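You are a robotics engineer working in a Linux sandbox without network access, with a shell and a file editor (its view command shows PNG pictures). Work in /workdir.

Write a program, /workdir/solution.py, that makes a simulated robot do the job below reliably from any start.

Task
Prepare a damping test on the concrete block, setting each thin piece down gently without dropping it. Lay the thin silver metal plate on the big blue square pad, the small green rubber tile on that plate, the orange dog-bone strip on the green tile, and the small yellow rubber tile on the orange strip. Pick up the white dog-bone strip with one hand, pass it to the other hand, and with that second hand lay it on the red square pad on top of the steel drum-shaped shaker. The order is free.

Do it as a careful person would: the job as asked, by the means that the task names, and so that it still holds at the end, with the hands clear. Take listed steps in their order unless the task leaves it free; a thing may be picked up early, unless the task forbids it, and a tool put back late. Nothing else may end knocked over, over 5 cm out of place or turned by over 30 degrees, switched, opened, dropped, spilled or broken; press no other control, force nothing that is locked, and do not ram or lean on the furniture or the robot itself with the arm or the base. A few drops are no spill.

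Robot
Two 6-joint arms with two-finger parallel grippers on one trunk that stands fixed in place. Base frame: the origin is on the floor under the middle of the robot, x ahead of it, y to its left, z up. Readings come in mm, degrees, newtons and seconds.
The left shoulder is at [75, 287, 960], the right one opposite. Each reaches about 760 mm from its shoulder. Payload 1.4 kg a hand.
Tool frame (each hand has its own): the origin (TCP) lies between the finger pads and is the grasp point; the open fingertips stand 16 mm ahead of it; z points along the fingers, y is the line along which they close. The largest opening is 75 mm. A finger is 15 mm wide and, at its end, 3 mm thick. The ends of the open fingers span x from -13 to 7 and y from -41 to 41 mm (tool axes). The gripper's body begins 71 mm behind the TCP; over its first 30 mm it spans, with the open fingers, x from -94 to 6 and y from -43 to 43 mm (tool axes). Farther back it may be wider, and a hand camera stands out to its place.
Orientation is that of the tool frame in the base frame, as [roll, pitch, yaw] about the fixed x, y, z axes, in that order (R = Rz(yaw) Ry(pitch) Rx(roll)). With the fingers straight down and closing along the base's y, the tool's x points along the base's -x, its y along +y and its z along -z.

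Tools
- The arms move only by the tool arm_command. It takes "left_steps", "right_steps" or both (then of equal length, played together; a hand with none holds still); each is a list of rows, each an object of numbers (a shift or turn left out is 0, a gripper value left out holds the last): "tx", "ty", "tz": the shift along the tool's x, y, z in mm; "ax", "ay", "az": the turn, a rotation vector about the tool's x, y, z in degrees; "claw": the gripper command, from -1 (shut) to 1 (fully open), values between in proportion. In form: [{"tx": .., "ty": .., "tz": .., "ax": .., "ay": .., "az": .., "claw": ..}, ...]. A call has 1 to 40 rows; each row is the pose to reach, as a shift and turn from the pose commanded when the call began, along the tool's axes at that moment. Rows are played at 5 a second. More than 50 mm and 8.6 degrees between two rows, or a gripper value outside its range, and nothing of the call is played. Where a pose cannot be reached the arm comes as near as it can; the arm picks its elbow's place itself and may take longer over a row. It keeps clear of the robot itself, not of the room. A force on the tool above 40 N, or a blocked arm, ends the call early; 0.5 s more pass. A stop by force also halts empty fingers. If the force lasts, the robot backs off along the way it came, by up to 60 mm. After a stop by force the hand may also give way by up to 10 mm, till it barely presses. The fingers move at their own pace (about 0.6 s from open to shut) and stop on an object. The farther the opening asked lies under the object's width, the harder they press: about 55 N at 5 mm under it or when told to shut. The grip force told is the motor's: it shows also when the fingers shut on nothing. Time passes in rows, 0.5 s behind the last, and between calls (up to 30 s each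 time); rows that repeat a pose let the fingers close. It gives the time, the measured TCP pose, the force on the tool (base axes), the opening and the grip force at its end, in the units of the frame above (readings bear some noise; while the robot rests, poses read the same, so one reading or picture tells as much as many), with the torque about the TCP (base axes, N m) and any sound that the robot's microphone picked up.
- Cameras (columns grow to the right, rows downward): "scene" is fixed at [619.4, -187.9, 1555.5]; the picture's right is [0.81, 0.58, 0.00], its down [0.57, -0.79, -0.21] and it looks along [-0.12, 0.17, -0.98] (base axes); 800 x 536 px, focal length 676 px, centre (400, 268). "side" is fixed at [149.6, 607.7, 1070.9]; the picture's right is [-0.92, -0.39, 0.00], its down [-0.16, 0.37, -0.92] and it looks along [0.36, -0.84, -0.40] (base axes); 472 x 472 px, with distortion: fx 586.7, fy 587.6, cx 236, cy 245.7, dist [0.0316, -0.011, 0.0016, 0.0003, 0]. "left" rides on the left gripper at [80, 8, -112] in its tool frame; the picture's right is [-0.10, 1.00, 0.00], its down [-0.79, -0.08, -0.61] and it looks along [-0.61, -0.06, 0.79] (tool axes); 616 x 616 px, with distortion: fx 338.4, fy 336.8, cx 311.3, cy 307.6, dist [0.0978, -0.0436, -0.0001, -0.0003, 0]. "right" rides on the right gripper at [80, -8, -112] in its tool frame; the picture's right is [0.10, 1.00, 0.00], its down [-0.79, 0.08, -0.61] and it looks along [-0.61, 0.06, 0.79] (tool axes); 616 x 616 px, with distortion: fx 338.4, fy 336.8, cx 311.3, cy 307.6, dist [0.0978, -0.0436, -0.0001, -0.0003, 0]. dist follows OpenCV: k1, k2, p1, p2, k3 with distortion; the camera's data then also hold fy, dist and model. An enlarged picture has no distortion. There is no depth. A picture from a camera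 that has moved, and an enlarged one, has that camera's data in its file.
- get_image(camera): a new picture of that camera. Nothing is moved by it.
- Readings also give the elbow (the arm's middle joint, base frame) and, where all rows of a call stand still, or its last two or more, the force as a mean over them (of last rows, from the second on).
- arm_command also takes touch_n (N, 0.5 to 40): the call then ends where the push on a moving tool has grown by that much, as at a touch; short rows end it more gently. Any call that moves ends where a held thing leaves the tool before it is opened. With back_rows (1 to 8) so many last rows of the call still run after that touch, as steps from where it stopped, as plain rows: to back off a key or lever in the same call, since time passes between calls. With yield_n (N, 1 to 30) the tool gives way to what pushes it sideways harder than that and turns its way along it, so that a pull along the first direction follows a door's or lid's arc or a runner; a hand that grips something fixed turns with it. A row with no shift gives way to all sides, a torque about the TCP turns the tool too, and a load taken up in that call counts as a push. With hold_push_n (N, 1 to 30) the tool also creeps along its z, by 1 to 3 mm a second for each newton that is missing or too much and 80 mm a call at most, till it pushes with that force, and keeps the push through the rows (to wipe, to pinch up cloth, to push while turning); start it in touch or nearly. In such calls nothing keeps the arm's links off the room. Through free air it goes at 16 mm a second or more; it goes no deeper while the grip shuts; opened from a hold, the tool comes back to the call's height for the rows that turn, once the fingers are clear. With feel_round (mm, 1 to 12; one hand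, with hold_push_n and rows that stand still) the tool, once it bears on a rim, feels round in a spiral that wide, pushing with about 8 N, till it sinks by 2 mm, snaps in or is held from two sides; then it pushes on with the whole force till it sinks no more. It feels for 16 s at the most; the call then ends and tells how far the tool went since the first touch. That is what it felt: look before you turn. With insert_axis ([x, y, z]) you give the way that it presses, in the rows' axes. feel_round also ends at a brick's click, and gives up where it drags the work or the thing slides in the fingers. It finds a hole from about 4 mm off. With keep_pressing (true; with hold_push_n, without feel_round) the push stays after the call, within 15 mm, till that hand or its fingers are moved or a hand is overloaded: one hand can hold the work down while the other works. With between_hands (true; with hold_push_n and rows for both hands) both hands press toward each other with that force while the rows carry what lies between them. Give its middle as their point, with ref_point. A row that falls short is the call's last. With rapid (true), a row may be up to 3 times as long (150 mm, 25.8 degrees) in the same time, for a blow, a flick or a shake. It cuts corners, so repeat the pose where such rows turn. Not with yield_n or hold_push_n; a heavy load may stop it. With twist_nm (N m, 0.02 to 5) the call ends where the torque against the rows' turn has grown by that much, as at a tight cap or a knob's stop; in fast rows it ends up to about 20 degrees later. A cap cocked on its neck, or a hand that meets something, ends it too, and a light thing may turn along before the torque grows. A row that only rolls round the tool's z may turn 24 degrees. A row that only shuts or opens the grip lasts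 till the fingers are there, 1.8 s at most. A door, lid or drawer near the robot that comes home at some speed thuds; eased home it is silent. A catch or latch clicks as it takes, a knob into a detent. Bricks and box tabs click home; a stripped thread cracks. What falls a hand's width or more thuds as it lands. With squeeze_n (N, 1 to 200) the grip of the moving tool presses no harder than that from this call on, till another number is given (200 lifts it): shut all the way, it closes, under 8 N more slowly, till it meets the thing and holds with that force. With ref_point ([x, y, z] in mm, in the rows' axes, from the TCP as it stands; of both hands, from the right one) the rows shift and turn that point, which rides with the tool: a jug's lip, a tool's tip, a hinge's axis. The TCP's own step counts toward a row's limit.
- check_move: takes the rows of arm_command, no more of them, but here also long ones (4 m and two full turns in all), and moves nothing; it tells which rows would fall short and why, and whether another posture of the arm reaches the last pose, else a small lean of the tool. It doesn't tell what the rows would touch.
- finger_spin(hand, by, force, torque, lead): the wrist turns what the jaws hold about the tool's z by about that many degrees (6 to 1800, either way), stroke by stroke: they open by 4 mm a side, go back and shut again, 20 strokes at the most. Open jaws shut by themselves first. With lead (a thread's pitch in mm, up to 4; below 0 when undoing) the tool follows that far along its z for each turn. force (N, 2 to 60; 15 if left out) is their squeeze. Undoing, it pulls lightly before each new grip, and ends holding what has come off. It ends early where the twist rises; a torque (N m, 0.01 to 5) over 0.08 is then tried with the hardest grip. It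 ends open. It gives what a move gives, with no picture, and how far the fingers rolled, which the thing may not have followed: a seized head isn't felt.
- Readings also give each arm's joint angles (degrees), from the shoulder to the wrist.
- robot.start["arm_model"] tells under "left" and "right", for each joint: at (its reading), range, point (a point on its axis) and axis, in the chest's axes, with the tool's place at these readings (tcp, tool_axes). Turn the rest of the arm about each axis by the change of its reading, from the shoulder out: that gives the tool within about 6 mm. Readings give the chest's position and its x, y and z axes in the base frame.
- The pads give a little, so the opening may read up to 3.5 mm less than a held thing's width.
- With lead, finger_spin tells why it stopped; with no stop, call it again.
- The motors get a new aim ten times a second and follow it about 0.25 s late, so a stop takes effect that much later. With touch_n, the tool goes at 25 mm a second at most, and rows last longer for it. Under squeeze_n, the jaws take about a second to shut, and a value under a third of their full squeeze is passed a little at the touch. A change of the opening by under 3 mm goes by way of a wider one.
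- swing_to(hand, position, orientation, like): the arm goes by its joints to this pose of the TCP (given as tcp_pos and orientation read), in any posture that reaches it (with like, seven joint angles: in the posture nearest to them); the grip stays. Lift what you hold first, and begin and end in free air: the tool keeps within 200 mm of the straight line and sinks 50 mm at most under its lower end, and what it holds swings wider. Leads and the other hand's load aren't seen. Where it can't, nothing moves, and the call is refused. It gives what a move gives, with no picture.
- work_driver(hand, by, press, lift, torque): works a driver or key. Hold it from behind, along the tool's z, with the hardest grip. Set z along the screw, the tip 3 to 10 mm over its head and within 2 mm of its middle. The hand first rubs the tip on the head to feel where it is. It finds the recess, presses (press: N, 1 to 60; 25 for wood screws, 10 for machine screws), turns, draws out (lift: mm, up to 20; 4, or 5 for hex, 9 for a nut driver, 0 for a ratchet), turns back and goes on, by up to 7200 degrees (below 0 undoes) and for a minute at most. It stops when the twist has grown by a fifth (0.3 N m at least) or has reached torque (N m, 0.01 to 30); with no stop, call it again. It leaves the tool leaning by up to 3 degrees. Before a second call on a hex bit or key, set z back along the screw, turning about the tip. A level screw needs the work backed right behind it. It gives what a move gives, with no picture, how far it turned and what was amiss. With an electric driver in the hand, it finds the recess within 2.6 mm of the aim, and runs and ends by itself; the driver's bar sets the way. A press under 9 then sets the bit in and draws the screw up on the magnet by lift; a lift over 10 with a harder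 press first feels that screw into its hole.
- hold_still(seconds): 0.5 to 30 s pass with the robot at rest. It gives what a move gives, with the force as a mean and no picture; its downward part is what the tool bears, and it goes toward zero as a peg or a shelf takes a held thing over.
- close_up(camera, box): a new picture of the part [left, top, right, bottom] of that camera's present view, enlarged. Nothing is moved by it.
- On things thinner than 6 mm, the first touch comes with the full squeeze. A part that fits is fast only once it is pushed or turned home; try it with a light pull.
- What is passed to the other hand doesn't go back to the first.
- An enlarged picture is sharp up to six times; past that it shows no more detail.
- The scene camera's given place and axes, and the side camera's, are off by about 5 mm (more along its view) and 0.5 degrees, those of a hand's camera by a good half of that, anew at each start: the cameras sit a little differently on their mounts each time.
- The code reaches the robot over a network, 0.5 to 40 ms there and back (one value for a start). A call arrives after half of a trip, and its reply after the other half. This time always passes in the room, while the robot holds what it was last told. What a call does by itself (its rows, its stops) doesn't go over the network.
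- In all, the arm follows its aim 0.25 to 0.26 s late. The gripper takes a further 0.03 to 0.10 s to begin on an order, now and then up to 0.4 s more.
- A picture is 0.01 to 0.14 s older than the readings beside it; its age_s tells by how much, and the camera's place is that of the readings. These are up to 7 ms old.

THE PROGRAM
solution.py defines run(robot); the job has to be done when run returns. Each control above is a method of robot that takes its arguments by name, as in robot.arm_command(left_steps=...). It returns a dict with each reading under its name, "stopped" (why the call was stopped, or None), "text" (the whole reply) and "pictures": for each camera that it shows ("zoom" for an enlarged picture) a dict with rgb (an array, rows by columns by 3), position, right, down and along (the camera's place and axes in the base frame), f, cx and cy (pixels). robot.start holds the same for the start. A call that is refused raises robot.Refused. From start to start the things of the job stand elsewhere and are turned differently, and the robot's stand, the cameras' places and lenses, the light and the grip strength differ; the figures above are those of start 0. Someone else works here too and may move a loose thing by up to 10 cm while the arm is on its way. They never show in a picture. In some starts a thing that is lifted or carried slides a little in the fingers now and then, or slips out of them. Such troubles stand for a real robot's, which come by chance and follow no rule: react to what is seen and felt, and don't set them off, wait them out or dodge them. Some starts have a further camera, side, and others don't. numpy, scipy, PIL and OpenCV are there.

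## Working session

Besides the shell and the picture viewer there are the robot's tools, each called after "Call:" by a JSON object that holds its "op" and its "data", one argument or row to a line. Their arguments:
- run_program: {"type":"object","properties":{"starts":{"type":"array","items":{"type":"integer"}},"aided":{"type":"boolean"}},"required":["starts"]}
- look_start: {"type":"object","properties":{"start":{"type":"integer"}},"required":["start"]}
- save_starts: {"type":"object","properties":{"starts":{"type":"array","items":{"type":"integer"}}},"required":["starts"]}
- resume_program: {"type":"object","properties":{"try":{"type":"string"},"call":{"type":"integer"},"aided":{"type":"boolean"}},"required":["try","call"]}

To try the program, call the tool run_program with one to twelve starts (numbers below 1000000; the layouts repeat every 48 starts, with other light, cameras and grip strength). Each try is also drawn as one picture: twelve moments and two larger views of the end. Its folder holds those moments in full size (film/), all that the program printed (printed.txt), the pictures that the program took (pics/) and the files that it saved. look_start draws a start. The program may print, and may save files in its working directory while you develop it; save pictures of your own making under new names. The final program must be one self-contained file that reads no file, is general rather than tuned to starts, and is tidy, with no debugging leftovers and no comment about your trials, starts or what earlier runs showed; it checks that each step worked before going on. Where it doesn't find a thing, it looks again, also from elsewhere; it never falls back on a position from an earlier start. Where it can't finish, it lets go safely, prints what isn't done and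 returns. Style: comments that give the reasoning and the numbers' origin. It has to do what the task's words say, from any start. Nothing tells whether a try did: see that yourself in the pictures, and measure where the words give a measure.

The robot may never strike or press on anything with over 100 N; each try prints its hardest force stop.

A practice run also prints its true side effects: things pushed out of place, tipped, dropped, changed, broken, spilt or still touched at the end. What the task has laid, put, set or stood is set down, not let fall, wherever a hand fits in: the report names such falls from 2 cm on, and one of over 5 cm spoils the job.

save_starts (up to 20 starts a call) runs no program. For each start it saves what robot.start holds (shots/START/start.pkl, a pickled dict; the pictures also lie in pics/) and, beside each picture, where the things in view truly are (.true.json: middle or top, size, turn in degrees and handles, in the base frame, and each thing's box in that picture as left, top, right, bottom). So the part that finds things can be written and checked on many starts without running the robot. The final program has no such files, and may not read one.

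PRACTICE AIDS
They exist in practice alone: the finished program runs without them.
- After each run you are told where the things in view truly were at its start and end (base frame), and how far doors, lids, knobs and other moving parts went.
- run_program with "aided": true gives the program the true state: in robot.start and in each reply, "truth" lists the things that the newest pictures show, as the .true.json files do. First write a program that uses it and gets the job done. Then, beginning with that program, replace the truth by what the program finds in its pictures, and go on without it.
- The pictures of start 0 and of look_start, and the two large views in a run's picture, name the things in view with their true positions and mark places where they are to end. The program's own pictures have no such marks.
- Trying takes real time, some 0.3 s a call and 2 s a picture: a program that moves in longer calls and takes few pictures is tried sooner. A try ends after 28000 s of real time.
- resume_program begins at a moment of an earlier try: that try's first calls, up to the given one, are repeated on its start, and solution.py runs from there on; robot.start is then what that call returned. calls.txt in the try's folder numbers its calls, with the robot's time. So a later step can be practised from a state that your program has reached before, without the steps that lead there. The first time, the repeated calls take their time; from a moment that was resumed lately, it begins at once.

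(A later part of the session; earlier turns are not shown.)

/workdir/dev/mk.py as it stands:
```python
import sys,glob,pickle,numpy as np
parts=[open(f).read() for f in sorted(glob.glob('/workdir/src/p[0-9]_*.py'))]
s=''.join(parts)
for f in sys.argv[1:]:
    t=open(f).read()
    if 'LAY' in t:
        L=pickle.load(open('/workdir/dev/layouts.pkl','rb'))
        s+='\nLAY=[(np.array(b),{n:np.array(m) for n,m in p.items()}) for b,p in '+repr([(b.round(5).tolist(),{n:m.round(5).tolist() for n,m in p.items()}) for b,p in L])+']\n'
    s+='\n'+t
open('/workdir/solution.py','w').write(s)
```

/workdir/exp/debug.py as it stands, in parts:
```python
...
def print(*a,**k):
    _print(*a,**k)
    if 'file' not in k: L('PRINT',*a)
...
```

Call:
{"op": "run_program", "data": {
  "starts": [1044,1045,1046,1047,1048,1049,1050,1051,1052,1053,1054,1055]
}}

```text
start 1044: the program ran to its end; ended at 307 s after 143 calls; force stops 0; side effects: none; picture: runs/033_start1044/film.png
truly, at the start (base frame, mm): shim middle [390.0, -172.0, 551.0], turned -1.0 degrees; impact pad middle [428.0, -93.0, 560.0], turned -2.0 degrees; rubber sample middle [437.0, 146.0, 558.0], turned -97.0 degrees; tensile coupon middle [515.0, 74.0, 553.0], turned 22.0 degrees; tensile coupon middle [596.0, 148.0, 553.0], turned -169.0 degrees; impact pad middle [620.0, -120.0, 896.0], turned -90.0 degrees; rubber sample middle [485.0, 25.0, 580.0], turned -90.0 degrees; specimen shaker table middle [623.0, -124.0, 868.0], slid to -0.0 (shut -5.0, open 5.0)
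truly, at the end (base frame, mm): shim middle [429.0, -93.0, 571.0], turned 110.0 degrees; impact pad middle [428.0, -93.0, 560.0], turned -2.0 degrees; rubber sample middle [430.0, -94.0, 580.0], turned -139.0 degrees; tensile coupon middle [432.0, -93.0, 591.0], turned 41.0 degrees; tensile coupon middle [623.0, -120.0, 909.0], turned 10.0 degrees; impact pad middle [620.0, -120.0, 896.0], turned -90.0 degrees; rubber sample middle [434.0, -92.0, 602.0], turned -49.0 degrees; sweep controller power switch middle [402.0, -456.0, 616.0], turned to -0.0 degrees (shut 0.0, open 44.0); sweep controller level dial middle [407.0, -530.0, 619.0], turned to 0.0 degrees (shut 0.0, open 100.0); right wing middle [728.0, 518.0, 979.0], turned to 0.0 degrees (shut -5.0, open 5.0); specimen shaker table middle [623.0, -124.0, 868.0], slid to -0.0 (shut -5.0, open 5.0); sweep controller start button middle [412.0, -604.0, 617.0], slid to -0.0 (shut 0.0, open 3.0)
truly, parts that move: specimen shaker table slides from -5 (shut) to 5 (open) mm: -0 at the start, -0.3 to -0 on the way, -0 at the end; sweep controller power switch turns from 0 (shut) to 44 (open) degrees: -0 at the start, -0 to -0 on the way, -0 at the end; sweep controller level dial turns from 0 (shut) to 100 (open) degrees: 0 at the start, 0 to 0 on the way, 0 at the end; sweep controller start button slides from 0 (shut) to 3 (open) mm: -0 at the start, -0 to -0 on the way, -0 at the end; right wing turns from -5 (shut) to 5 (open) degrees: 0 at the start, 0 to 0 on the way, 0 at the end; grey cooling blower speed dial turns from 0 (shut) to 100 (open) degrees: 0 at the start, 0 to 0 on the way, 0 at the end
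Done: the stack stands on the blue pad and the white strip lies on the red pad.

start 1045: the program ran to its end; ended at 329 s after 158 calls; force stops 0; side effects: none; picture: runs/033_start1045/film.png
truly, at the start (base frame, mm): shim middle [590.0, -229.0, 551.0], turned 16.0 degrees; impact pad middle [402.0, -42.0, 560.0], turned -52.0 degrees; rubber sample middle [327.0, 23.0, 558.0], turned 76.0 degrees; tensile coupon middle [535.0, 182.0, 553.0], turned -98.0 degrees; tensile coupon middle [398.0, 124.0, 553.0], turned -141.0 degrees; impact pad middle [665.0, 0.0, 896.0], turned -45.0 degrees; rubber sample middle [467.0, 7.0, 580.0], turned -45.0 degrees; right wing middle [289.0, 528.0, 979.0], turned to 0.0 degrees (shut -5.0, open 5.0); right aileron middle [587.0, 419.0, 966.0], turned to -0.0 degrees (shut -20.0, open 20.0); specimen shaker table middle [670.0, -1.0, 868.0], slid to -0.0 (shut -5.0, open 5.0)
truly, at the end (base frame, mm): shim middle [405.0, -42.0, 571.0], turned 40.0 degrees; impact pad middle [403.0, -42.0, 560.0], turned -52.0 degrees; rubber sample middle [406.0, -44.0, 580.0], turned 40.0 degrees; tensile coupon middle [407.0, -46.0, 591.0], turned -50.0 degrees; tensile coupon middle [664.0, 0.0, 909.0], turned 30.0 degrees; impact pad middle [665.0, 0.0, 896.0], turned -45.0 degrees; rubber sample middle [408.0, -46.0, 602.0], turned -139.0 degrees; right wing middle [289.0, 528.0, 979.0], turned to 0.0 degrees (shut -5.0, open 5.0); specimen shaker table middle [670.0, -1.0, 868.0], slid to -0.0 (shut -5.0, open 5.0)
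truly, parts that move: right wing turns from -5 (shut) to 5 (open) degrees: 0 at the start, 0 to 0 on the way, 0 at the end; right aileron turns from -20 (shut) to 20 (open) degrees: -0 at the start, -0 to -0 on the way, -0 at the end; specimen shaker table slides from -5 (shut) to 5 (open) mm: -0 at the start, -0.1 to -0 on the way, -0 at the end; sweep controller power switch turns from 0 (shut) to 44 (open) degrees: -0 at the start, -0 to -0 on the way, -0 at the end
Done: the stack stands on the blue pad and the white strip lies on the red pad.

start 1046: the program ran to its end; ended at 297 s after 138 calls; force stops 0; side effects: none; picture: runs/033_start1046/film.png
truly, at the start (base frame, mm): shim middle [265.0, -368.0, 551.0], turned -166.0 degrees; impact pad middle [371.0, -279.0, 560.0], turned -135.0 degrees; rubber sample middle [454.0, -167.0, 558.0], turned 52.0 degrees; tensile coupon middle [549.0, -342.0, 553.0], turned -47.0 degrees; tensile coupon middle [529.0, -237.0, 553.0], turned -48.0 degrees; impact pad middle [424.0, -523.0, 896.0], turned -135.0 degrees; rubber sample middle [431.0, -325.0, 580.0], turned -135.0 degrees; specimen shaker table middle [424.0, -528.0, 868.0], slid to -0.0 (shut -5.0, open 5.0)
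truly, at the end (base frame, mm): shim middle [372.0, -276.0, 571.0], turned -170.0 degrees; impact pad middle [371.0, -276.0, 560.0], turned -135.0 degrees; rubber sample middle [373.0, -275.0, 580.0], turned 11.0 degrees; tensile coupon middle [375.0, -274.0, 591.0], turned 20.0 degrees; tensile coupon middle [428.0, -525.0, 909.0], turned 149.0 degrees; impact pad middle [424.0, -523.0, 896.0], turned -135.0 degrees; rubber sample middle [376.0, -273.0, 602.0], turned -51.0 degrees; specimen shaker table middle [424.0, -528.0, 868.0], slid to -0.1 (shut -5.0, open 5.0)
truly, parts that move: specimen shaker table slides from -5 (shut) to 5 (open) mm: -0 at the start, -0.3 to -0 on the way, -0.1 at the end; grey cooling blower speed dial turns from 0 (shut) to 100 (open) degrees: 0 at the start, 0 to 0 on the way, 0 at the end; sweep controller power switch turns from 0 (shut) to 44 (open) degrees: -0 at the start, -0 to -0 on the way, -0 at the end; sweep controller level dial turns from 0 (shut) to 100 (open) degrees: 0 at the start, 0 to 0 on the way, 0 at the end
Done: the stack stands on the blue pad and the white strip lies on the red pad.

start 1047: the program ran to its end; ended at 308 s after 148 calls; force stops 0; side effects: none; picture: runs/033_start1047/film.png
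truly, at the start (base frame, mm): shim middle [520.0, -174.0, 551.0], turned -29.0 degrees; impact pad middle [430.0, -76.0, 560.0], turned 22.0 degrees; rubber sample middle [390.0, 21.0, 558.0], turned 121.0 degrees; tensile coupon middle [545.0, 168.0, 553.0], turned -125.0 degrees; tensile coupon middle [489.0, 205.0, 553.0], turned -115.0 degrees; impact pad middle [665.0, 0.0, 896.0], turned -45.0 degrees; rubber sample middle [467.0, 7.0, 580.0], turned -45.0 degrees; right wing middle [289.0, 528.0, 979.0], turned to 0.0 degrees (shut -5.0, open 5.0); right aileron middle [586.0, 419.0, 966.0], turned to -0.0 degrees (shut -20.0, open 20.0); specimen shaker table middle [670.0, 0.0, 868.0], slid to -0.0 (shut -5.0, open 5.0)
truly, at the end (base frame, mm): shim middle [427.0, -78.0, 571.0], turned -8.0 degrees; impact pad middle [430.0, -76.0, 560.0], turned 22.0 degrees; rubber sample middle [426.0, -80.0, 580.0], turned -149.0 degrees; tensile coupon middle [426.0, -82.0, 591.0], turned 140.0 degrees; tensile coupon middle [667.0, 3.0, 909.0], turned 40.0 degrees; impact pad middle [665.0, 0.0, 896.0], turned -45.0 degrees; rubber sample middle [427.0, -83.0, 602.0], turned -129.0 degrees; right wing middle [289.0, 528.0, 979.0], turned to 0.0 degrees (shut -5.0, open 5.0); right aileron middle [586.0, 419.0, 966.0], turned to -0.0 degrees (shut -20.0, open 20.0); specimen shaker table middle [670.0, 0.0, 868.0], slid to -0.0 (shut -5.0, open 5.0)
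truly, parts that move: right wing turns from -5 (shut) to 5 (open) degrees: 0 at the start, 0 to 0 on the way, 0 at the end; right aileron turns from -20 (shut) to 20 (open) degrees: -0 at the start, -0 to -0 on the way, -0 at the end; specimen shaker table slides from -5 (shut) to 5 (open) mm: -0 at the start, -0.1 to -0 on the way, -0 at the end; grey cooling blower speed dial turns from 0 (shut) to 100 (open) degrees: 0 at the start, 0 to 0 on the way, 0 at the end; sweep controller power switch turns from 0 (shut) to 44 (open) degrees: -0 at the start, -0 to -0 on the way, -0 at the end; sweep controller level dial turns from 0 (shut) to 100 (open) degrees: 0 at the start, 0 to 0 on the way, 0 at the end
Done: the stack stands on the blue pad and the white strip lies on the red pad.

start 1048: the program ran to its end; ended at 310 s after 149 calls; force stops 0; side effects: none; picture: runs/033_start1048/film.png
truly, at the start (base frame, mm): shim middle [540.0, -164.0, 551.0], turned -101.0 degrees; impact pad middle [421.0, -53.0, 560.0], turned -45.0 degrees; rubber sample middle [351.0, 67.0, 558.0], turned 11.0 degrees; tensile coupon middle [542.0, 168.0, 553.0], turned 61.0 degrees; tensile coupon middle [452.0, 166.0, 553.0], turned 45.0 degrees; impact pad middle [665.0, 0.0, 896.0], turned -45.0 degrees; rubber sample middle [467.0, 7.0, 580.0], turned -45.0 degrees; right wing middle [289.0, 528.0, 979.0], turned to 0.0 degrees (shut -5.0, open 5.0); right aileron middle [586.0, 419.0, 966.0], turned to -0.0 degrees (shut -20.0, open 20.0); specimen shaker table middle [670.0, 0.0, 868.0], slid to -0.0 (shut -5.0, open 5.0)
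truly, at the end (base frame, mm): shim middle [425.0, -51.0, 571.0], turned -140.0 degrees; impact pad middle [421.0, -53.0, 560.0], turned -45.0 degrees; rubber sample middle [424.0, -51.0, 580.0], turned 51.0 degrees; tensile coupon middle [426.0, -54.0, 591.0], turned -40.0 degrees; tensile coupon middle [671.0, 3.0, 909.0], turned -150.0 degrees; impact pad middle [665.0, 0.0, 896.0], turned -45.0 degrees; rubber sample middle [428.0, -56.0, 602.0], turned -130.0 degrees; right wing middle [289.0, 528.0, 979.0], turned to 0.0 degrees (shut -5.0, open 5.0); specimen shaker table middle [670.0, 0.0, 868.0], slid to -0.1 (shut -5.0, open 5.0)
truly, parts that move: right wing turns from -5 (shut) to 5 (open) degrees: 0 at the start, 0 to 0 on the way, 0 at the end; right aileron turns from -20 (shut) to 20 (open) degrees: -0 at the start, -0 to -0 on the way, -0 at the end; specimen shaker table slides from -5 (shut) to 5 (open) mm: -0 at the start, -0.2 to -0 on the way, -0.1 at the end; grey cooling blower speed dial turns from 0 (shut) to 100 (open) degrees: 0 at the start, 0 to 0 on the way, 0 at the end
Done: the stack stands on the blue pad and the white strip lies on the red pad.

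start 1049: the program ran to its end; ended at 295 s after 137 calls; force stops 0; side effects: none; picture: runs/033_start1049/film.png
truly, at the start (base frame, mm): shim middle [413.0, -217.0, 551.0], turned -88.0 degrees; impact pad middle [410.0, -35.0, 560.0], turned -90.0 degrees; rubber sample middle [428.0, 104.0, 558.0], turned 3.0 degrees; tensile coupon middle [596.0, 24.0, 553.0], turned 178.0 degrees; tensile coupon middle [550.0, 95.0, 553.0], turned 0.0 degrees; impact pad middle [620.0, -170.0, 896.0], turned -90.0 degrees; rubber sample middle [485.0, -25.0, 580.0], turned -90.0 degrees; specimen shaker table middle [623.0, -174.0, 868.0], slid to -0.0 (shut -5.0, open 5.0)
truly, at the end (base frame, mm): shim middle [412.0, -34.0, 571.0], turned -140.0 degrees; impact pad middle [410.0, -35.0, 560.0], turned -90.0 degrees; rubber sample middle [412.0, -35.0, 580.0], turned -49.0 degrees; tensile coupon middle [413.0, -37.0, 591.0], turned 130.0 degrees; tensile coupon middle [625.0, -169.0, 909.0], turned -170.0 degrees; impact pad middle [620.0, -170.0, 896.0], turned -90.0 degrees; rubber sample middle [418.0, -40.0, 602.0], turned -140.0 degrees; specimen shaker table middle [623.0, -174.0, 868.0], slid to -0.0 (shut -5.0, open 5.0); right wing middle [728.0, 468.0, 979.0], turned to 0.0 degrees (shut -5.0, open 5.0); sweep controller power switch middle [402.0, -506.0, 616.0], turned to -0.0 degrees (shut 0.0, open 44.0); sweep controller level dial middle [407.0, -580.0, 619.0], turned to 0.0 degrees (shut 0.0, open 100.0)
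truly, parts that move: specimen shaker table slides from -5 (shut) to 5 (open) mm: -0 at the start, -0.2 to -0 on the way, -0 at the end; sweep controller power switch turns from 0 (shut) to 44 (open) degrees: -0 at the start, -0 to -0 on the way, -0 at the end; sweep controller level dial turns from 0 (shut) to 100 (open) degrees: 0 at the start, 0 to 0 on the way, 0 at the end; grey cooling blower speed dial turns from 0 (shut) to 100 (open) degrees: 0 at the start, 0 to 0 on the way, 0 at the end; right wing turns from -5 (shut) to 5 (open) degrees: 0 at the start, 0 to 0 on the way, 0 at the end; sweep controller start button slides from 0 (shut) to 3 (open) mm: -0 at the start, -0 to -0 on the way, -0 at the end
Done: the stack stands on the blue pad and the white strip lies on the red pad.

start 1050: the program ran to its end; ended at 305 s after 146 calls; force stops 0; side effects: none; picture: runs/033_start1050/film.png
truly, at the start (base frame, mm): shim middle [497.0, -105.0, 551.0], turned -66.0 degrees; impact pad middle [405.0, -47.0, 560.0], turned 33.0 degrees; rubber sample middle [349.0, 57.0, 558.0], turned -72.0 degrees; tensile coupon middle [478.0, 130.0, 553.0], turned -134.0 degrees; tensile coupon middle [489.0, 217.0, 553.0], turned -133.0 degrees; impact pad middle [665.0, 0.0, 896.0], turned -45.0 degrees; rubber sample middle [467.0, 7.0, 580.0], turned -45.0 degrees; right wing middle [289.0, 528.0, 979.0], turned to 0.0 degrees (shut -5.0, open 5.0)
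truly, at the end (base frame, mm): shim middle [408.0, -44.0, 571.0], turned 89.0 degrees; impact pad middle [406.0, -47.0, 560.0], turned 33.0 degrees; rubber sample middle [408.0, -45.0, 580.0], turned -141.0 degrees; tensile coupon middle [407.0, -46.0, 591.0], turned -169.0 degrees; tensile coupon middle [669.0, 3.0, 909.0], turned 30.0 degrees; impact pad middle [665.0, 0.0, 896.0], turned -45.0 degrees; rubber sample middle [409.0, -47.0, 602.0], turned -87.0 degrees; right wing middle [289.0, 528.0, 979.0], turned to 0.0 degrees (shut -5.0, open 5.0); specimen shaker table middle [670.0, -1.0, 868.0], slid to -0.0 (shut -5.0, open 5.0)
truly, parts that move: right wing turns from -5 (shut) to 5 (open) degrees: 0 at the start, 0 to 0 on the way, 0 at the end; specimen shaker table slides from -5 (shut) to 5 (open) mm: -0 at the start, -0.1 to -0 on the way, -0 at the end; sweep controller power switch turns from 0 (shut) to 44 (open) degrees: -0 at the start, -0 to -0 on the way, -0 at the end; grey cooling blower speed dial turns from 0 (shut) to 100 (open) degrees: 0 at the start, 0 to 0 on the way, 0 at the end; right aileron turns from -20 (shut) to 20 (open) degrees: -0 at the start, -0 to -0 on the way, -0 at the end
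Done: the stack stands on the blue pad and the white strip lies on the red pad.

start 1051: the program ran to its end; ended at 323 s after 144 calls; force stops 0; side effects: none; picture: runs/033_start1051/film.png
truly, at the start (base frame, mm): shim middle [424.0, -75.0, 551.0], turned -38.0 degrees; impact pad middle [410.0, 15.0, 560.0], turned -90.0 degrees; rubber sample middle [424.0, 95.0, 558.0], turned -89.0 degrees; tensile coupon middle [673.0, 96.0, 553.0], turned 6.0 degrees; tensile coupon middle [524.0, 78.0, 553.0], turned -161.0 degrees; impact pad middle [620.0, -120.0, 896.0], turned -90.0 degrees; rubber sample middle [485.0, 25.0, 580.0], turned -90.0 degrees; specimen shaker table middle [623.0, -124.0, 868.0], slid to -0.0 (shut -5.0, open 5.0)
truly, at the end (base frame, mm): shim middle [412.0, 17.0, 571.0], turned -59.0 degrees; impact pad middle [410.0, 14.0, 560.0], turned -90.0 degrees; rubber sample middle [414.0, 15.0, 580.0], turned -51.0 degrees; tensile coupon middle [417.0, 12.0, 591.0], turned -40.0 degrees; tensile coupon middle [622.0, -119.0, 909.0], turned 10.0 degrees; impact pad middle [620.0, -120.0, 896.0], turned -90.0 degrees; rubber sample middle [420.0, 9.0, 602.0], turned -40.0 degrees; sweep controller power switch middle [402.0, -456.0, 616.0], turned to -0.0 degrees (shut 0.0, open 44.0); sweep controller level dial middle [407.0, -530.0, 619.0], turned to 0.0 degrees (shut 0.0, open 100.0); right wing middle [728.0, 518.0, 979.0], turned to 0.0 degrees (shut -5.0, open 5.0); specimen shaker table middle [623.0, -124.0, 868.0], slid to -0.0 (shut -5.0, open 5.0); sweep controller start button middle [412.0, -604.0, 617.0], slid to -0.0 (shut 0.0, open 3.0)
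truly, parts that move: specimen shaker table slides from -5 (shut) to 5 (open) mm: -0 at the start, -0.1 to -0 on the way, -0 at the end; sweep controller power switch turns from 0 (shut) to 44 (open) degrees: -0 at the start, -0 to -0 on the way, -0 at the end; sweep controller level dial turns from 0 (shut) to 100 (open) degrees: 0 at the start, 0 to 0 on the way, 0 at the end; sweep controller start button slides from 0 (shut) to 3 (open) mm: -0 at the start, -0 to -0 on the way, -0 at the end; grey cooling blower speed dial turns from 0 (shut) to 100 (open) degrees: 0 at the start, 0 to 0 on the way, 0 at the end; right wing turns from -5 (shut) to 5 (open) degrees: 0 at the start, 0 to 0 on the way, 0 at the end
Done: the stack stands on the blue pad and the white strip lies on the red pad.

start 1052: the program ran to its end; ended at 285 s after 140 calls; force stops 0; side effects: none; picture: runs/033_start1052/film.png
truly, at the start (base frame, mm): shim middle [582.0, -152.0, 551.0], turned -21.0 degrees; impact pad middle [421.0, -65.0, 560.0], turned -117.0 degrees; rubber sample middle [375.0, 14.0, 558.0], turned 92.0 degrees; tensile coupon middle [528.0, 199.0, 553.0], turned -23.0 degrees; tensile coupon middle [461.0, 112.0, 553.0], turned -144.0 degrees; impact pad middle [665.0, 0.0, 896.0], turned -45.0 degrees; rubber sample middle [467.0, 7.0, 580.0], turned -45.0 degrees; right wing middle [289.0, 528.0, 979.0], turned to 0.0 degrees (shut -5.0, open 5.0)
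truly, at the end (base frame, mm): shim middle [421.0, -64.0, 571.0], turned 29.0 degrees; impact pad middle [420.0, -63.0, 560.0], turned -118.0 degrees; rubber sample middle [422.0, -65.0, 580.0], turned 120.0 degrees; tensile coupon middle [424.0, -66.0, 591.0], turned -40.0 degrees; tensile coupon middle [666.0, 1.0, 909.0], turned 30.0 degrees; impact pad middle [665.0, 0.0, 896.0], turned -45.0 degrees; rubber sample middle [424.0, -68.0, 602.0], turned -130.0 degrees; right wing middle [289.0, 528.0, 979.0], turned to 0.0 degrees (shut -5.0, open 5.0); right aileron middle [586.0, 419.0, 966.0], turned to -0.0 degrees (shut -20.0, open 20.0); specimen shaker table middle [670.0, 0.0, 868.0], slid to -0.0 (shut -5.0, open 5.0)
truly, parts that move: right wing turns from -5 (shut) to 5 (open) degrees: 0 at the start, 0 to 0 on the way, 0 at the end; specimen shaker table slides from -5 (shut) to 5 (open) mm: -0 at the start, -0 to -0 on the way, -0 at the end; right aileron turns from -20 (shut) to 20 (open) degrees: -0 at the start, -0 to -0 on the way, -0 at the end; sweep controller power switch turns from 0 (shut) to 44 (open) degrees: -0 at the start, -0 to -0 on the way, -0 at the end; sweep controller level dial turns from 0 (shut) to 100 (open) degrees: 0 at the start, 0 to 0 on the way, 0 at the end; sweep controller start button slides from 0 (shut) to 3 (open) mm: -0 at the start, -0 to -0 on the way, -0 at the end; grey cooling blower speed dial turns from 0 (shut) to 100 (open) degrees: 0 at the start, 0 to 0 on the way, 0 at the end
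Done: the stack stands on the blue pad and the white strip lies on the red pad.

start 1053: the program ran to its end; ended at 297 s after 148 calls; force stops 0; side effects: none; picture: runs/033_start1053/film.png
truly, at the start (base frame, mm): shim middle [526.0, -103.0, 551.0], turned -97.0 degrees; impact pad middle [403.0, -44.0, 560.0], turned 52.0 degrees; rubber sample middle [325.0, 40.0, 558.0], turned 177.0 degrees; tensile coupon middle [529.0, 147.0, 553.0], turned 59.0 degrees; tensile coupon middle [428.0, 138.0, 553.0], turned 45.0 degrees; impact pad middle [665.0, 0.0, 896.0], turned -45.0 degrees; rubber sample middle [467.0, 7.0, 580.0], turned -45.0 degrees; right wing middle [289.0, 528.0, 979.0], turned to 0.0 degrees (shut -5.0, open 5.0); right aileron middle [586.0, 419.0, 966.0], turned to -0.0 degrees (shut -20.0, open 20.0); specimen shaker table middle [670.0, 0.0, 868.0], slid to -0.0 (shut -5.0, open 5.0)
truly, at the end (base frame, mm): shim middle [405.0, -42.0, 571.0], turned -150.0 degrees; impact pad middle [403.0, -44.0, 560.0], turned 52.0 degrees; rubber sample middle [405.0, -44.0, 580.0], turned 141.0 degrees; tensile coupon middle [407.0, -46.0, 591.0], turned 131.0 degrees; tensile coupon middle [648.0, -9.0, 909.0], turned -150.0 degrees; impact pad middle [665.0, 0.0, 896.0], turned -45.0 degrees; rubber sample middle [406.0, -45.0, 602.0], turned -138.0 degrees; right wing middle [289.0, 528.0, 979.0], turned to 0.0 degrees (shut -5.0, open 5.0); specimen shaker table middle [670.0, 0.0, 868.0], slid to -0.0 (shut -5.0, open 5.0)
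truly, parts that move: right wing turns from -5 (shut) to 5 (open) degrees: 0 at the start, 0 to 0 on the way, 0 at the end; right aileron turns from -20 (shut) to 20 (open) degrees: -0 at the start, -0 to -0 on the way, -0 at the end; specimen shaker table slides from -5 (shut) to 5 (open) mm: -0 at the start, -0.1 to -0 on the way, -0 at the end; grey cooling blower speed dial turns from 0 (shut) to 100 (open) degrees: 0 at the start, 0 to 0 on the way, 0 at the end; sweep controller power switch turns from 0 (shut) to 44 (open) degrees: -0 at the start, -0 to -0 on the way, -0 at the end; sweep controller level dial turns from 0 (shut) to 100 (open) degrees: 0 at the start, 0 to 0 on the way, 0 at the end
Done: the stack stands on the blue pad and the white strip lies on the red pad.

start 1054: the program ran to its end; ended at 319 s after 160 calls; force stops 0; side effects: none; picture: runs/033_start1054/film.png
truly, at the start (base frame, mm): shim middle [674.0, -228.0, 551.0], turned 122.0 degrees; impact pad middle [473.0, 66.0, 560.0], turned 140.0 degrees; rubber sample middle [428.0, -13.0, 558.0], turned -19.0 degrees; tensile coupon middle [594.0, 201.0, 553.0], turned -34.0 degrees; tensile coupon middle [537.0, 157.0, 553.0], turned 156.0 degrees; impact pad middle [735.0, 0.0, 896.0], turned -45.0 degrees; rubber sample middle [537.0, 7.0, 580.0], turned -45.0 degrees; right wing middle [360.0, 528.0, 979.0], turned to 0.0 degrees (shut -5.0, open 5.0)
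truly, at the end (base frame, mm): shim middle [477.0, 68.0, 571.0], turned 130.0 degrees; impact pad middle [473.0, 66.0, 560.0], turned 140.0 degrees; rubber sample middle [474.0, 70.0, 580.0], turned 60.0 degrees; tensile coupon middle [475.0, 70.0, 591.0], turned -30.0 degrees; tensile coupon middle [736.0, 1.0, 909.0], turned 40.0 degrees; impact pad middle [735.0, 0.0, 896.0], turned -45.0 degrees; rubber sample middle [477.0, 70.0, 602.0], turned -109.0 degrees; right wing middle [360.0, 528.0, 979.0], turned to 0.0 degrees (shut -5.0, open 5.0)
truly, parts that move: right wing turns from -5 (shut) to 5 (open) degrees: 0 at the start, 0 to 0 on the way, 0 at the end; specimen shaker table slides from -5 (shut) to 5 (open) mm: -0 at the start, -0.1 to -0 on the way, -0 at the end; grey cooling blower speed dial turns from 0 (shut) to 100 (open) degrees: 0 at the start, 0 to 0 on the way, 0 at the end; right aileron turns from -20 (shut) to 20 (open) degrees: -0 at the start, -0 to -0 on the way, -0 at the end; sweep controller power switch turns from 0 (shut) to 44 (open) degrees: -0 at the start, -0 to -0 on the way, -0 at the end; sweep controller level dial turns from 0 (shut) to 100 (open) degrees: 0 at the start, 0 to 0 on the way, 0 at the end
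Done: the stack stands on the blue pad and the white strip lies on the red pad.

start 1055: the program ran to its end; ended at 362 s after 178 calls; force stops 0; side effects: none; picture: runs/033_start1055/film.png
truly, at the start (base frame, mm): shim middle [406.0, -141.0, 551.0], turned 180.0 degrees; impact pad middle [352.0, 68.0, 560.0], turned -109.0 degrees; rubber sample middle [368.0, 203.0, 558.0], turned -165.0 degrees; tensile coupon middle [486.0, 126.0, 553.0], turned 174.0 degrees; tensile coupon middle [524.0, 210.0, 553.0], turned 176.0 degrees; impact pad middle [570.0, -70.0, 896.0], turned -90.0 degrees; rubber sample middle [435.0, 75.0, 580.0], turned -90.0 degrees; specimen shaker table middle [573.0, -74.0, 868.0], slid to -0.0 (shut -5.0, open 5.0); sweep controller power switch middle [352.0, -406.0, 616.0], turned to -0.0 degrees (shut 0.0, open 44.0); sweep controller level dial middle [357.0, -480.0, 619.0], turned to 0.0 degrees (shut 0.0, open 100.0); sweep controller start button middle [362.0, -554.0, 617.0], slid to -0.0 (shut 0.0, open 3.0)
truly, at the end (base frame, mm): shim middle [355.0, 70.0, 571.0], turned -130.0 degrees; impact pad middle [352.0, 68.0, 560.0], turned -109.0 degrees; rubber sample middle [355.0, 70.0, 580.0], turned 142.0 degrees; tensile coupon middle [356.0, 69.0, 591.0], turned 129.0 degrees; tensile coupon middle [574.0, -68.0, 909.0], turned 10.0 degrees; impact pad middle [570.0, -70.0, 896.0], turned -90.0 degrees; rubber sample middle [357.0, 69.0, 602.0], turned -140.0 degrees; sweep controller power switch middle [352.0, -406.0, 616.0], turned to -0.0 degrees (shut 0.0, open 44.0); sweep controller level dial middle [357.0, -480.0, 619.0], turned to 0.0 degrees (shut 0.0, open 100.0);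 sweep controller start button middle [362.0, -554.0, 617.0], slid to -0.0 (shut 0.0, open 3.0); specimen shaker table middle [573.0, -74.0, 868.0], slid to -0.0 (shut -5.0, open 5.0)
truly, parts that move: specimen shaker table slides from -5 (shut) to 5 (open) mm: -0 at the start, -0.2 to -0 on the way, -0 at the end; sweep controller power switch turns from 0 (shut) to 44 (open) degrees: -0 at the start, -0 to -0 on the way, -0 at the end; sweep controller level dial turns from 0 (shut) to 100 (open) degrees: 0 at the start, 0 to 0 on the way, 0 at the end; sweep controller start button slides from 0 (shut) to 3 (open) mm: -0 at the start, -0 to -0 on the way, -0 at the end; grey cooling blower speed dial turns from 0 (shut) to 100 (open) degrees: 0 at the start, 0 to 0 on the way, 0 at the end; right wing turns from -5 (shut) to 5 (open) degrees: 0 at the start, 0 to 0 on the way, 0 at the end
Done: the stack stands on the blue pad and the white strip lies on the red pad.
```

```bash
cd /workdir && cat runs/03[123]_start*/printed.txt | sort | uniq -c; ls runs/033_start1055 runs/033_start1055/film; awk '{print $0}' runs/033_start1055/calls.txt | cut -c1-90 | sed -n '1,6p'; grep -l -i -E "thud|crack|stopped" runs/03[123]_start*/calls.txt | head
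python3 - <<'E'
import glob
from PIL import Image, ImageDraw
fs=sorted(glob.glob('/workdir/runs/03[123]_start*/film.png'))
print(len(fs))
W,H=320,200
M=Image.new('RGB',(W*5,H*7))
for i,f in enumerate(fs):
    im=Image.open(f).convert('RGB').crop((960,400,1280,600))
    ImageDraw.Draw(im).text((250,3),f.split('start')[1][:4],fill='yellow')
    M.paste(im,(i%5*W,i//5*H))
M.save('/tmp/ends.png')
E
python3 dev/mk.py && md5sum solution.py && cat src/p[0-9]_*.py | md5sum
```

```text
     35 Done: the stack stands on the blue pad and the white strip lies on the red pad.
runs/033_start1055:
calls.txt
film
film.png
pics
printed.txt
solution.py

runs/033_start1055/film:
00_0s.png
01_38s.png
02_57s.png
03_82s.png
04_101s.png
05_124s.png
06_157s.png
07_189s.png
08_230s.png
09_295s.png
10_329s.png
11_362s.png
1 0.9 s swing_to
2 1.7 s swing_to
3 24.5 s arm_command
4 28.9 s arm_command
5 29.0 s get_image
6 32.3 s arm_command
35
4c2216bcd0fa992c0a67931a855962c2  solution.py
4c2216bcd0fa992c0a67931a855962c2  -
```

View /tmp/ends.png

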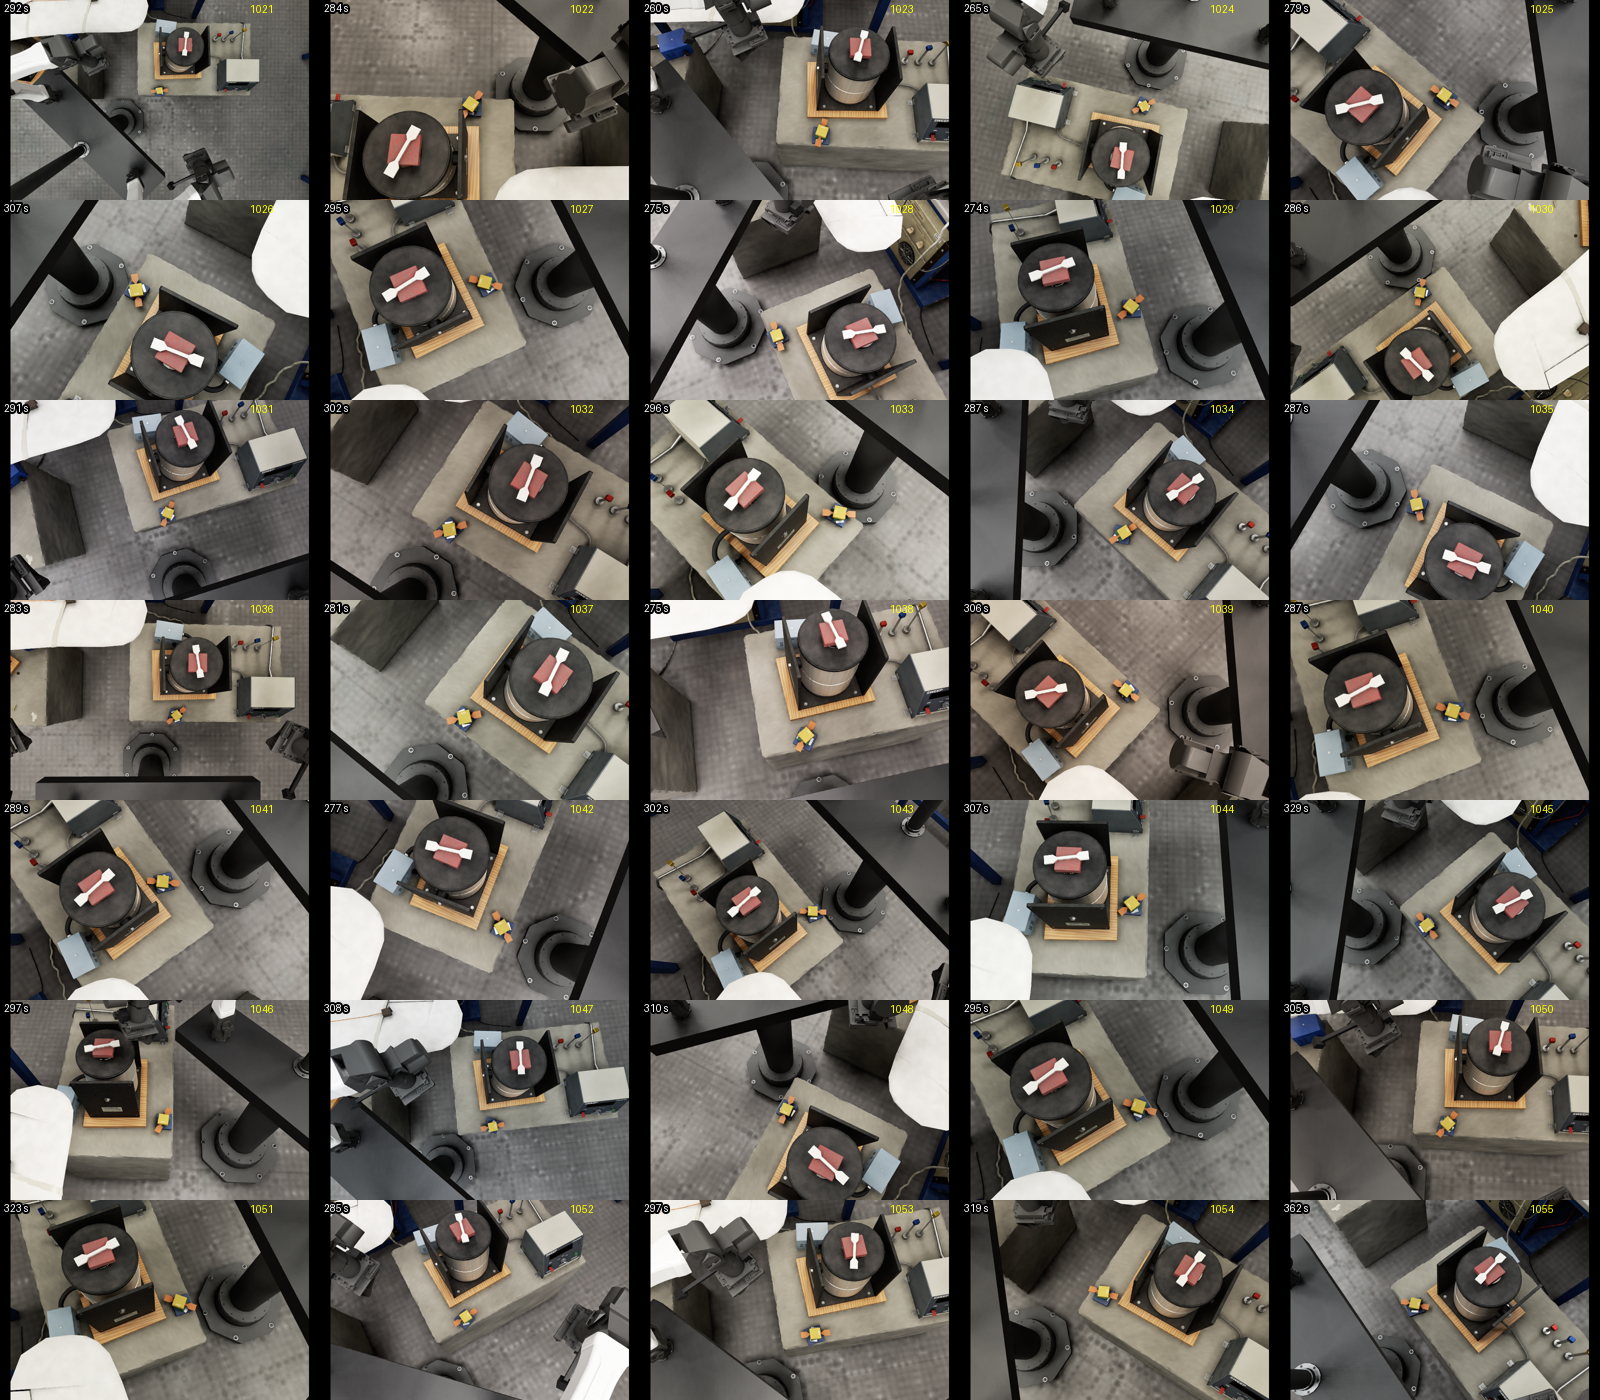

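View /workdir/runs/033_start1055/film.png

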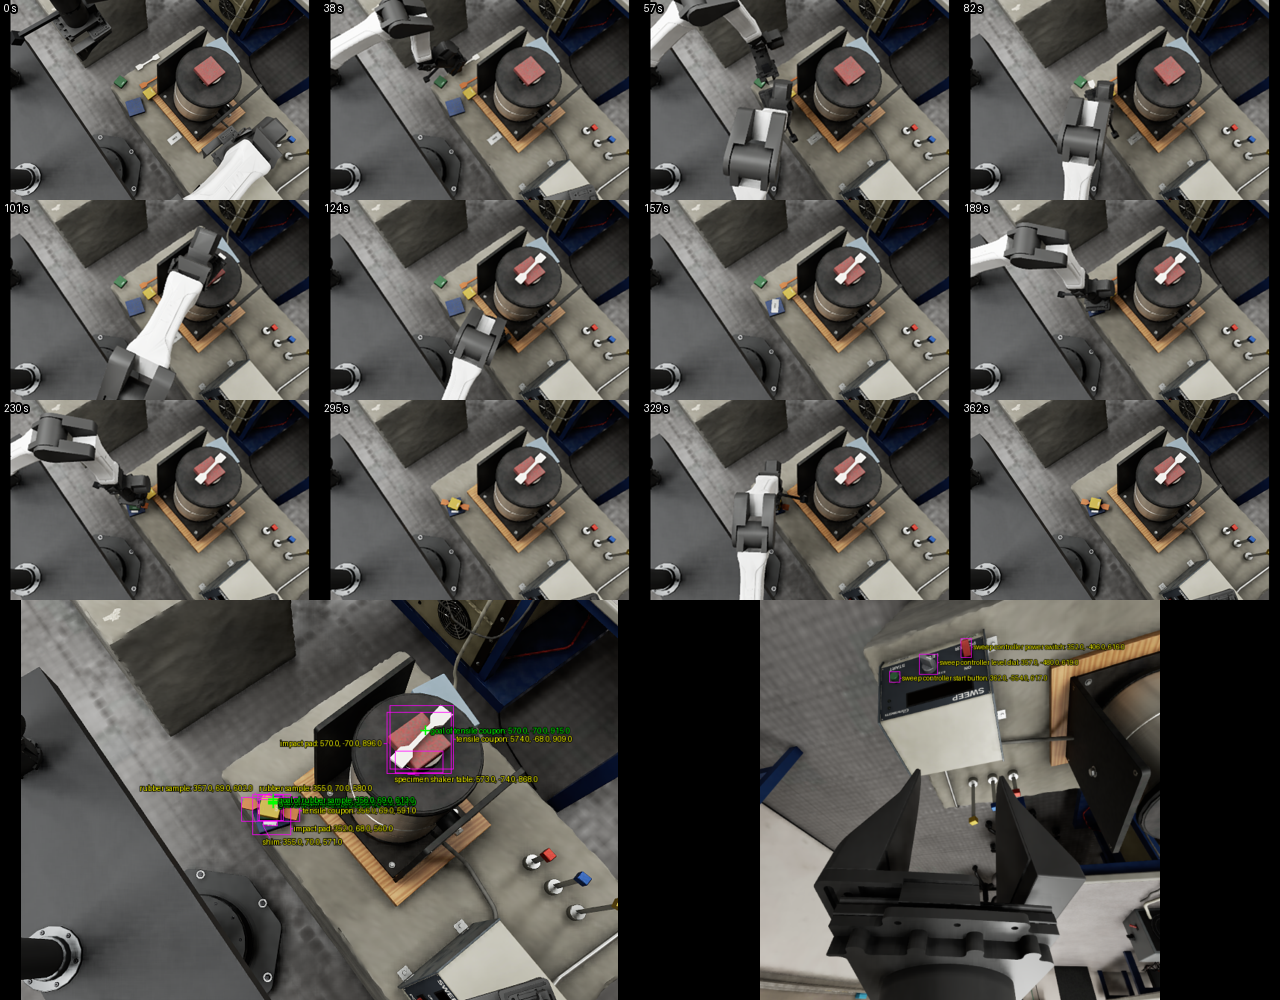

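View /workdir/runs/033_start1053/film.png

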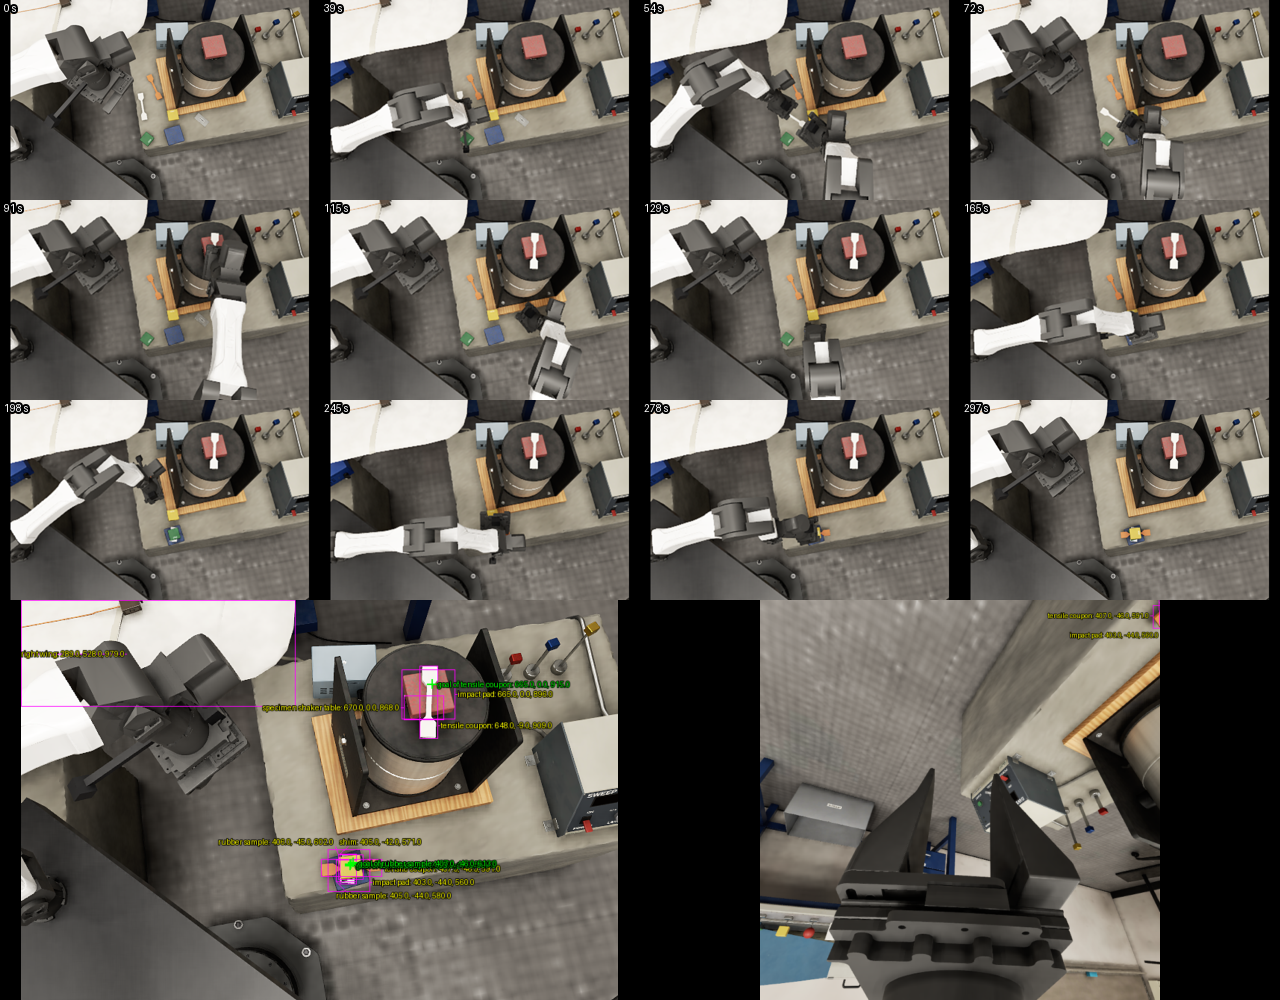

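```bash
cd /workdir && sed -n '128,178p' runs/033_start1055/calls.txt | tr '\n' ';'; echo; ls runs/033_start1055/pics | grep png | tail -22 | tr '\n' ' '; python3 - <<'E'
import glob
from PIL import Image, ImageDraw
fs=sorted(glob.glob('/workdir/runs/033_start1055/pics/*.png'))[-18:]
M=Image.new('RGB',(6*300,3*300))
for i,f in enumerate(fs):
    im=Image.open(f).convert('RGB')
    if im.size[0]==616: im=im.crop((130,60,490,420))
    im=im.resize((300,300))
    ImageDraw.Draw(im).text((3,3),f.split('/')[-1],fill='yellow')
    M.paste(im,(i%6*300,i//6*300))
M.save('/tmp/m.png')
E
```

```text
128 269.0 s arm_command;129 269.0 s get_image;130 274.8 s arm_command;131 274.8 s get_image;132 278.5 s arm_command;133 278.5 s get_image;134 280.8 s arm_command;135 282.5 s arm_command;136 283.5 s arm_command;137 284.2 s arm_command;138 284.2 s get_image;139 285.9 s arm_command;140 288.7 s arm_command;141 288.7 s get_image;142 295.4 s arm_command;143 295.4 s get_image;144 307.3 s arm_command;145 307.3 s get_image;146 312.9 s arm_command;147 312.9 s get_image;148 316.1 s arm_command;149 316.1 s get_image;150 317.9 s arm_command;151 320.5 s arm_command;152 320.5 s get_image;153 323.4 s arm_command;154 323.4 s get_image;155 327.2 s arm_command;156 327.2 s get_image;157 329.5 s arm_command;158 331.2 s arm_command;159 332.9 s arm_command;160 333.9 s arm_command;161 334.8 s arm_command;162 335.5 s arm_command;163 335.6 s get_image;164 337.8 s arm_command;165 337.8 s get_image;166 340.1 s arm_command;167 341.8 s arm_command;168 343.6 s arm_command;169 345.3 s arm_command;170 346.2 s arm_command;171 347.1 s arm_command;172 347.9 s arm_command;173 347.9 s get_image;174 349.7 s arm_command;175 352.5 s arm_command;176 352.5 s get_image;177 361.7 s arm_command;178 361.7 s get_image;
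141_left.png 143_left.png 145_left.png 147_left.png 153_left.png 156_left.png 159_left.png 161_left.png 166_left.png 169_left.png 172_scene.png 174_right.png 177_right.png 179_right.png 182_right.png 184_right.png 186_right.png 194_right.png 196_right.png 205_right.png 208_right.png 210_scene.png 
```

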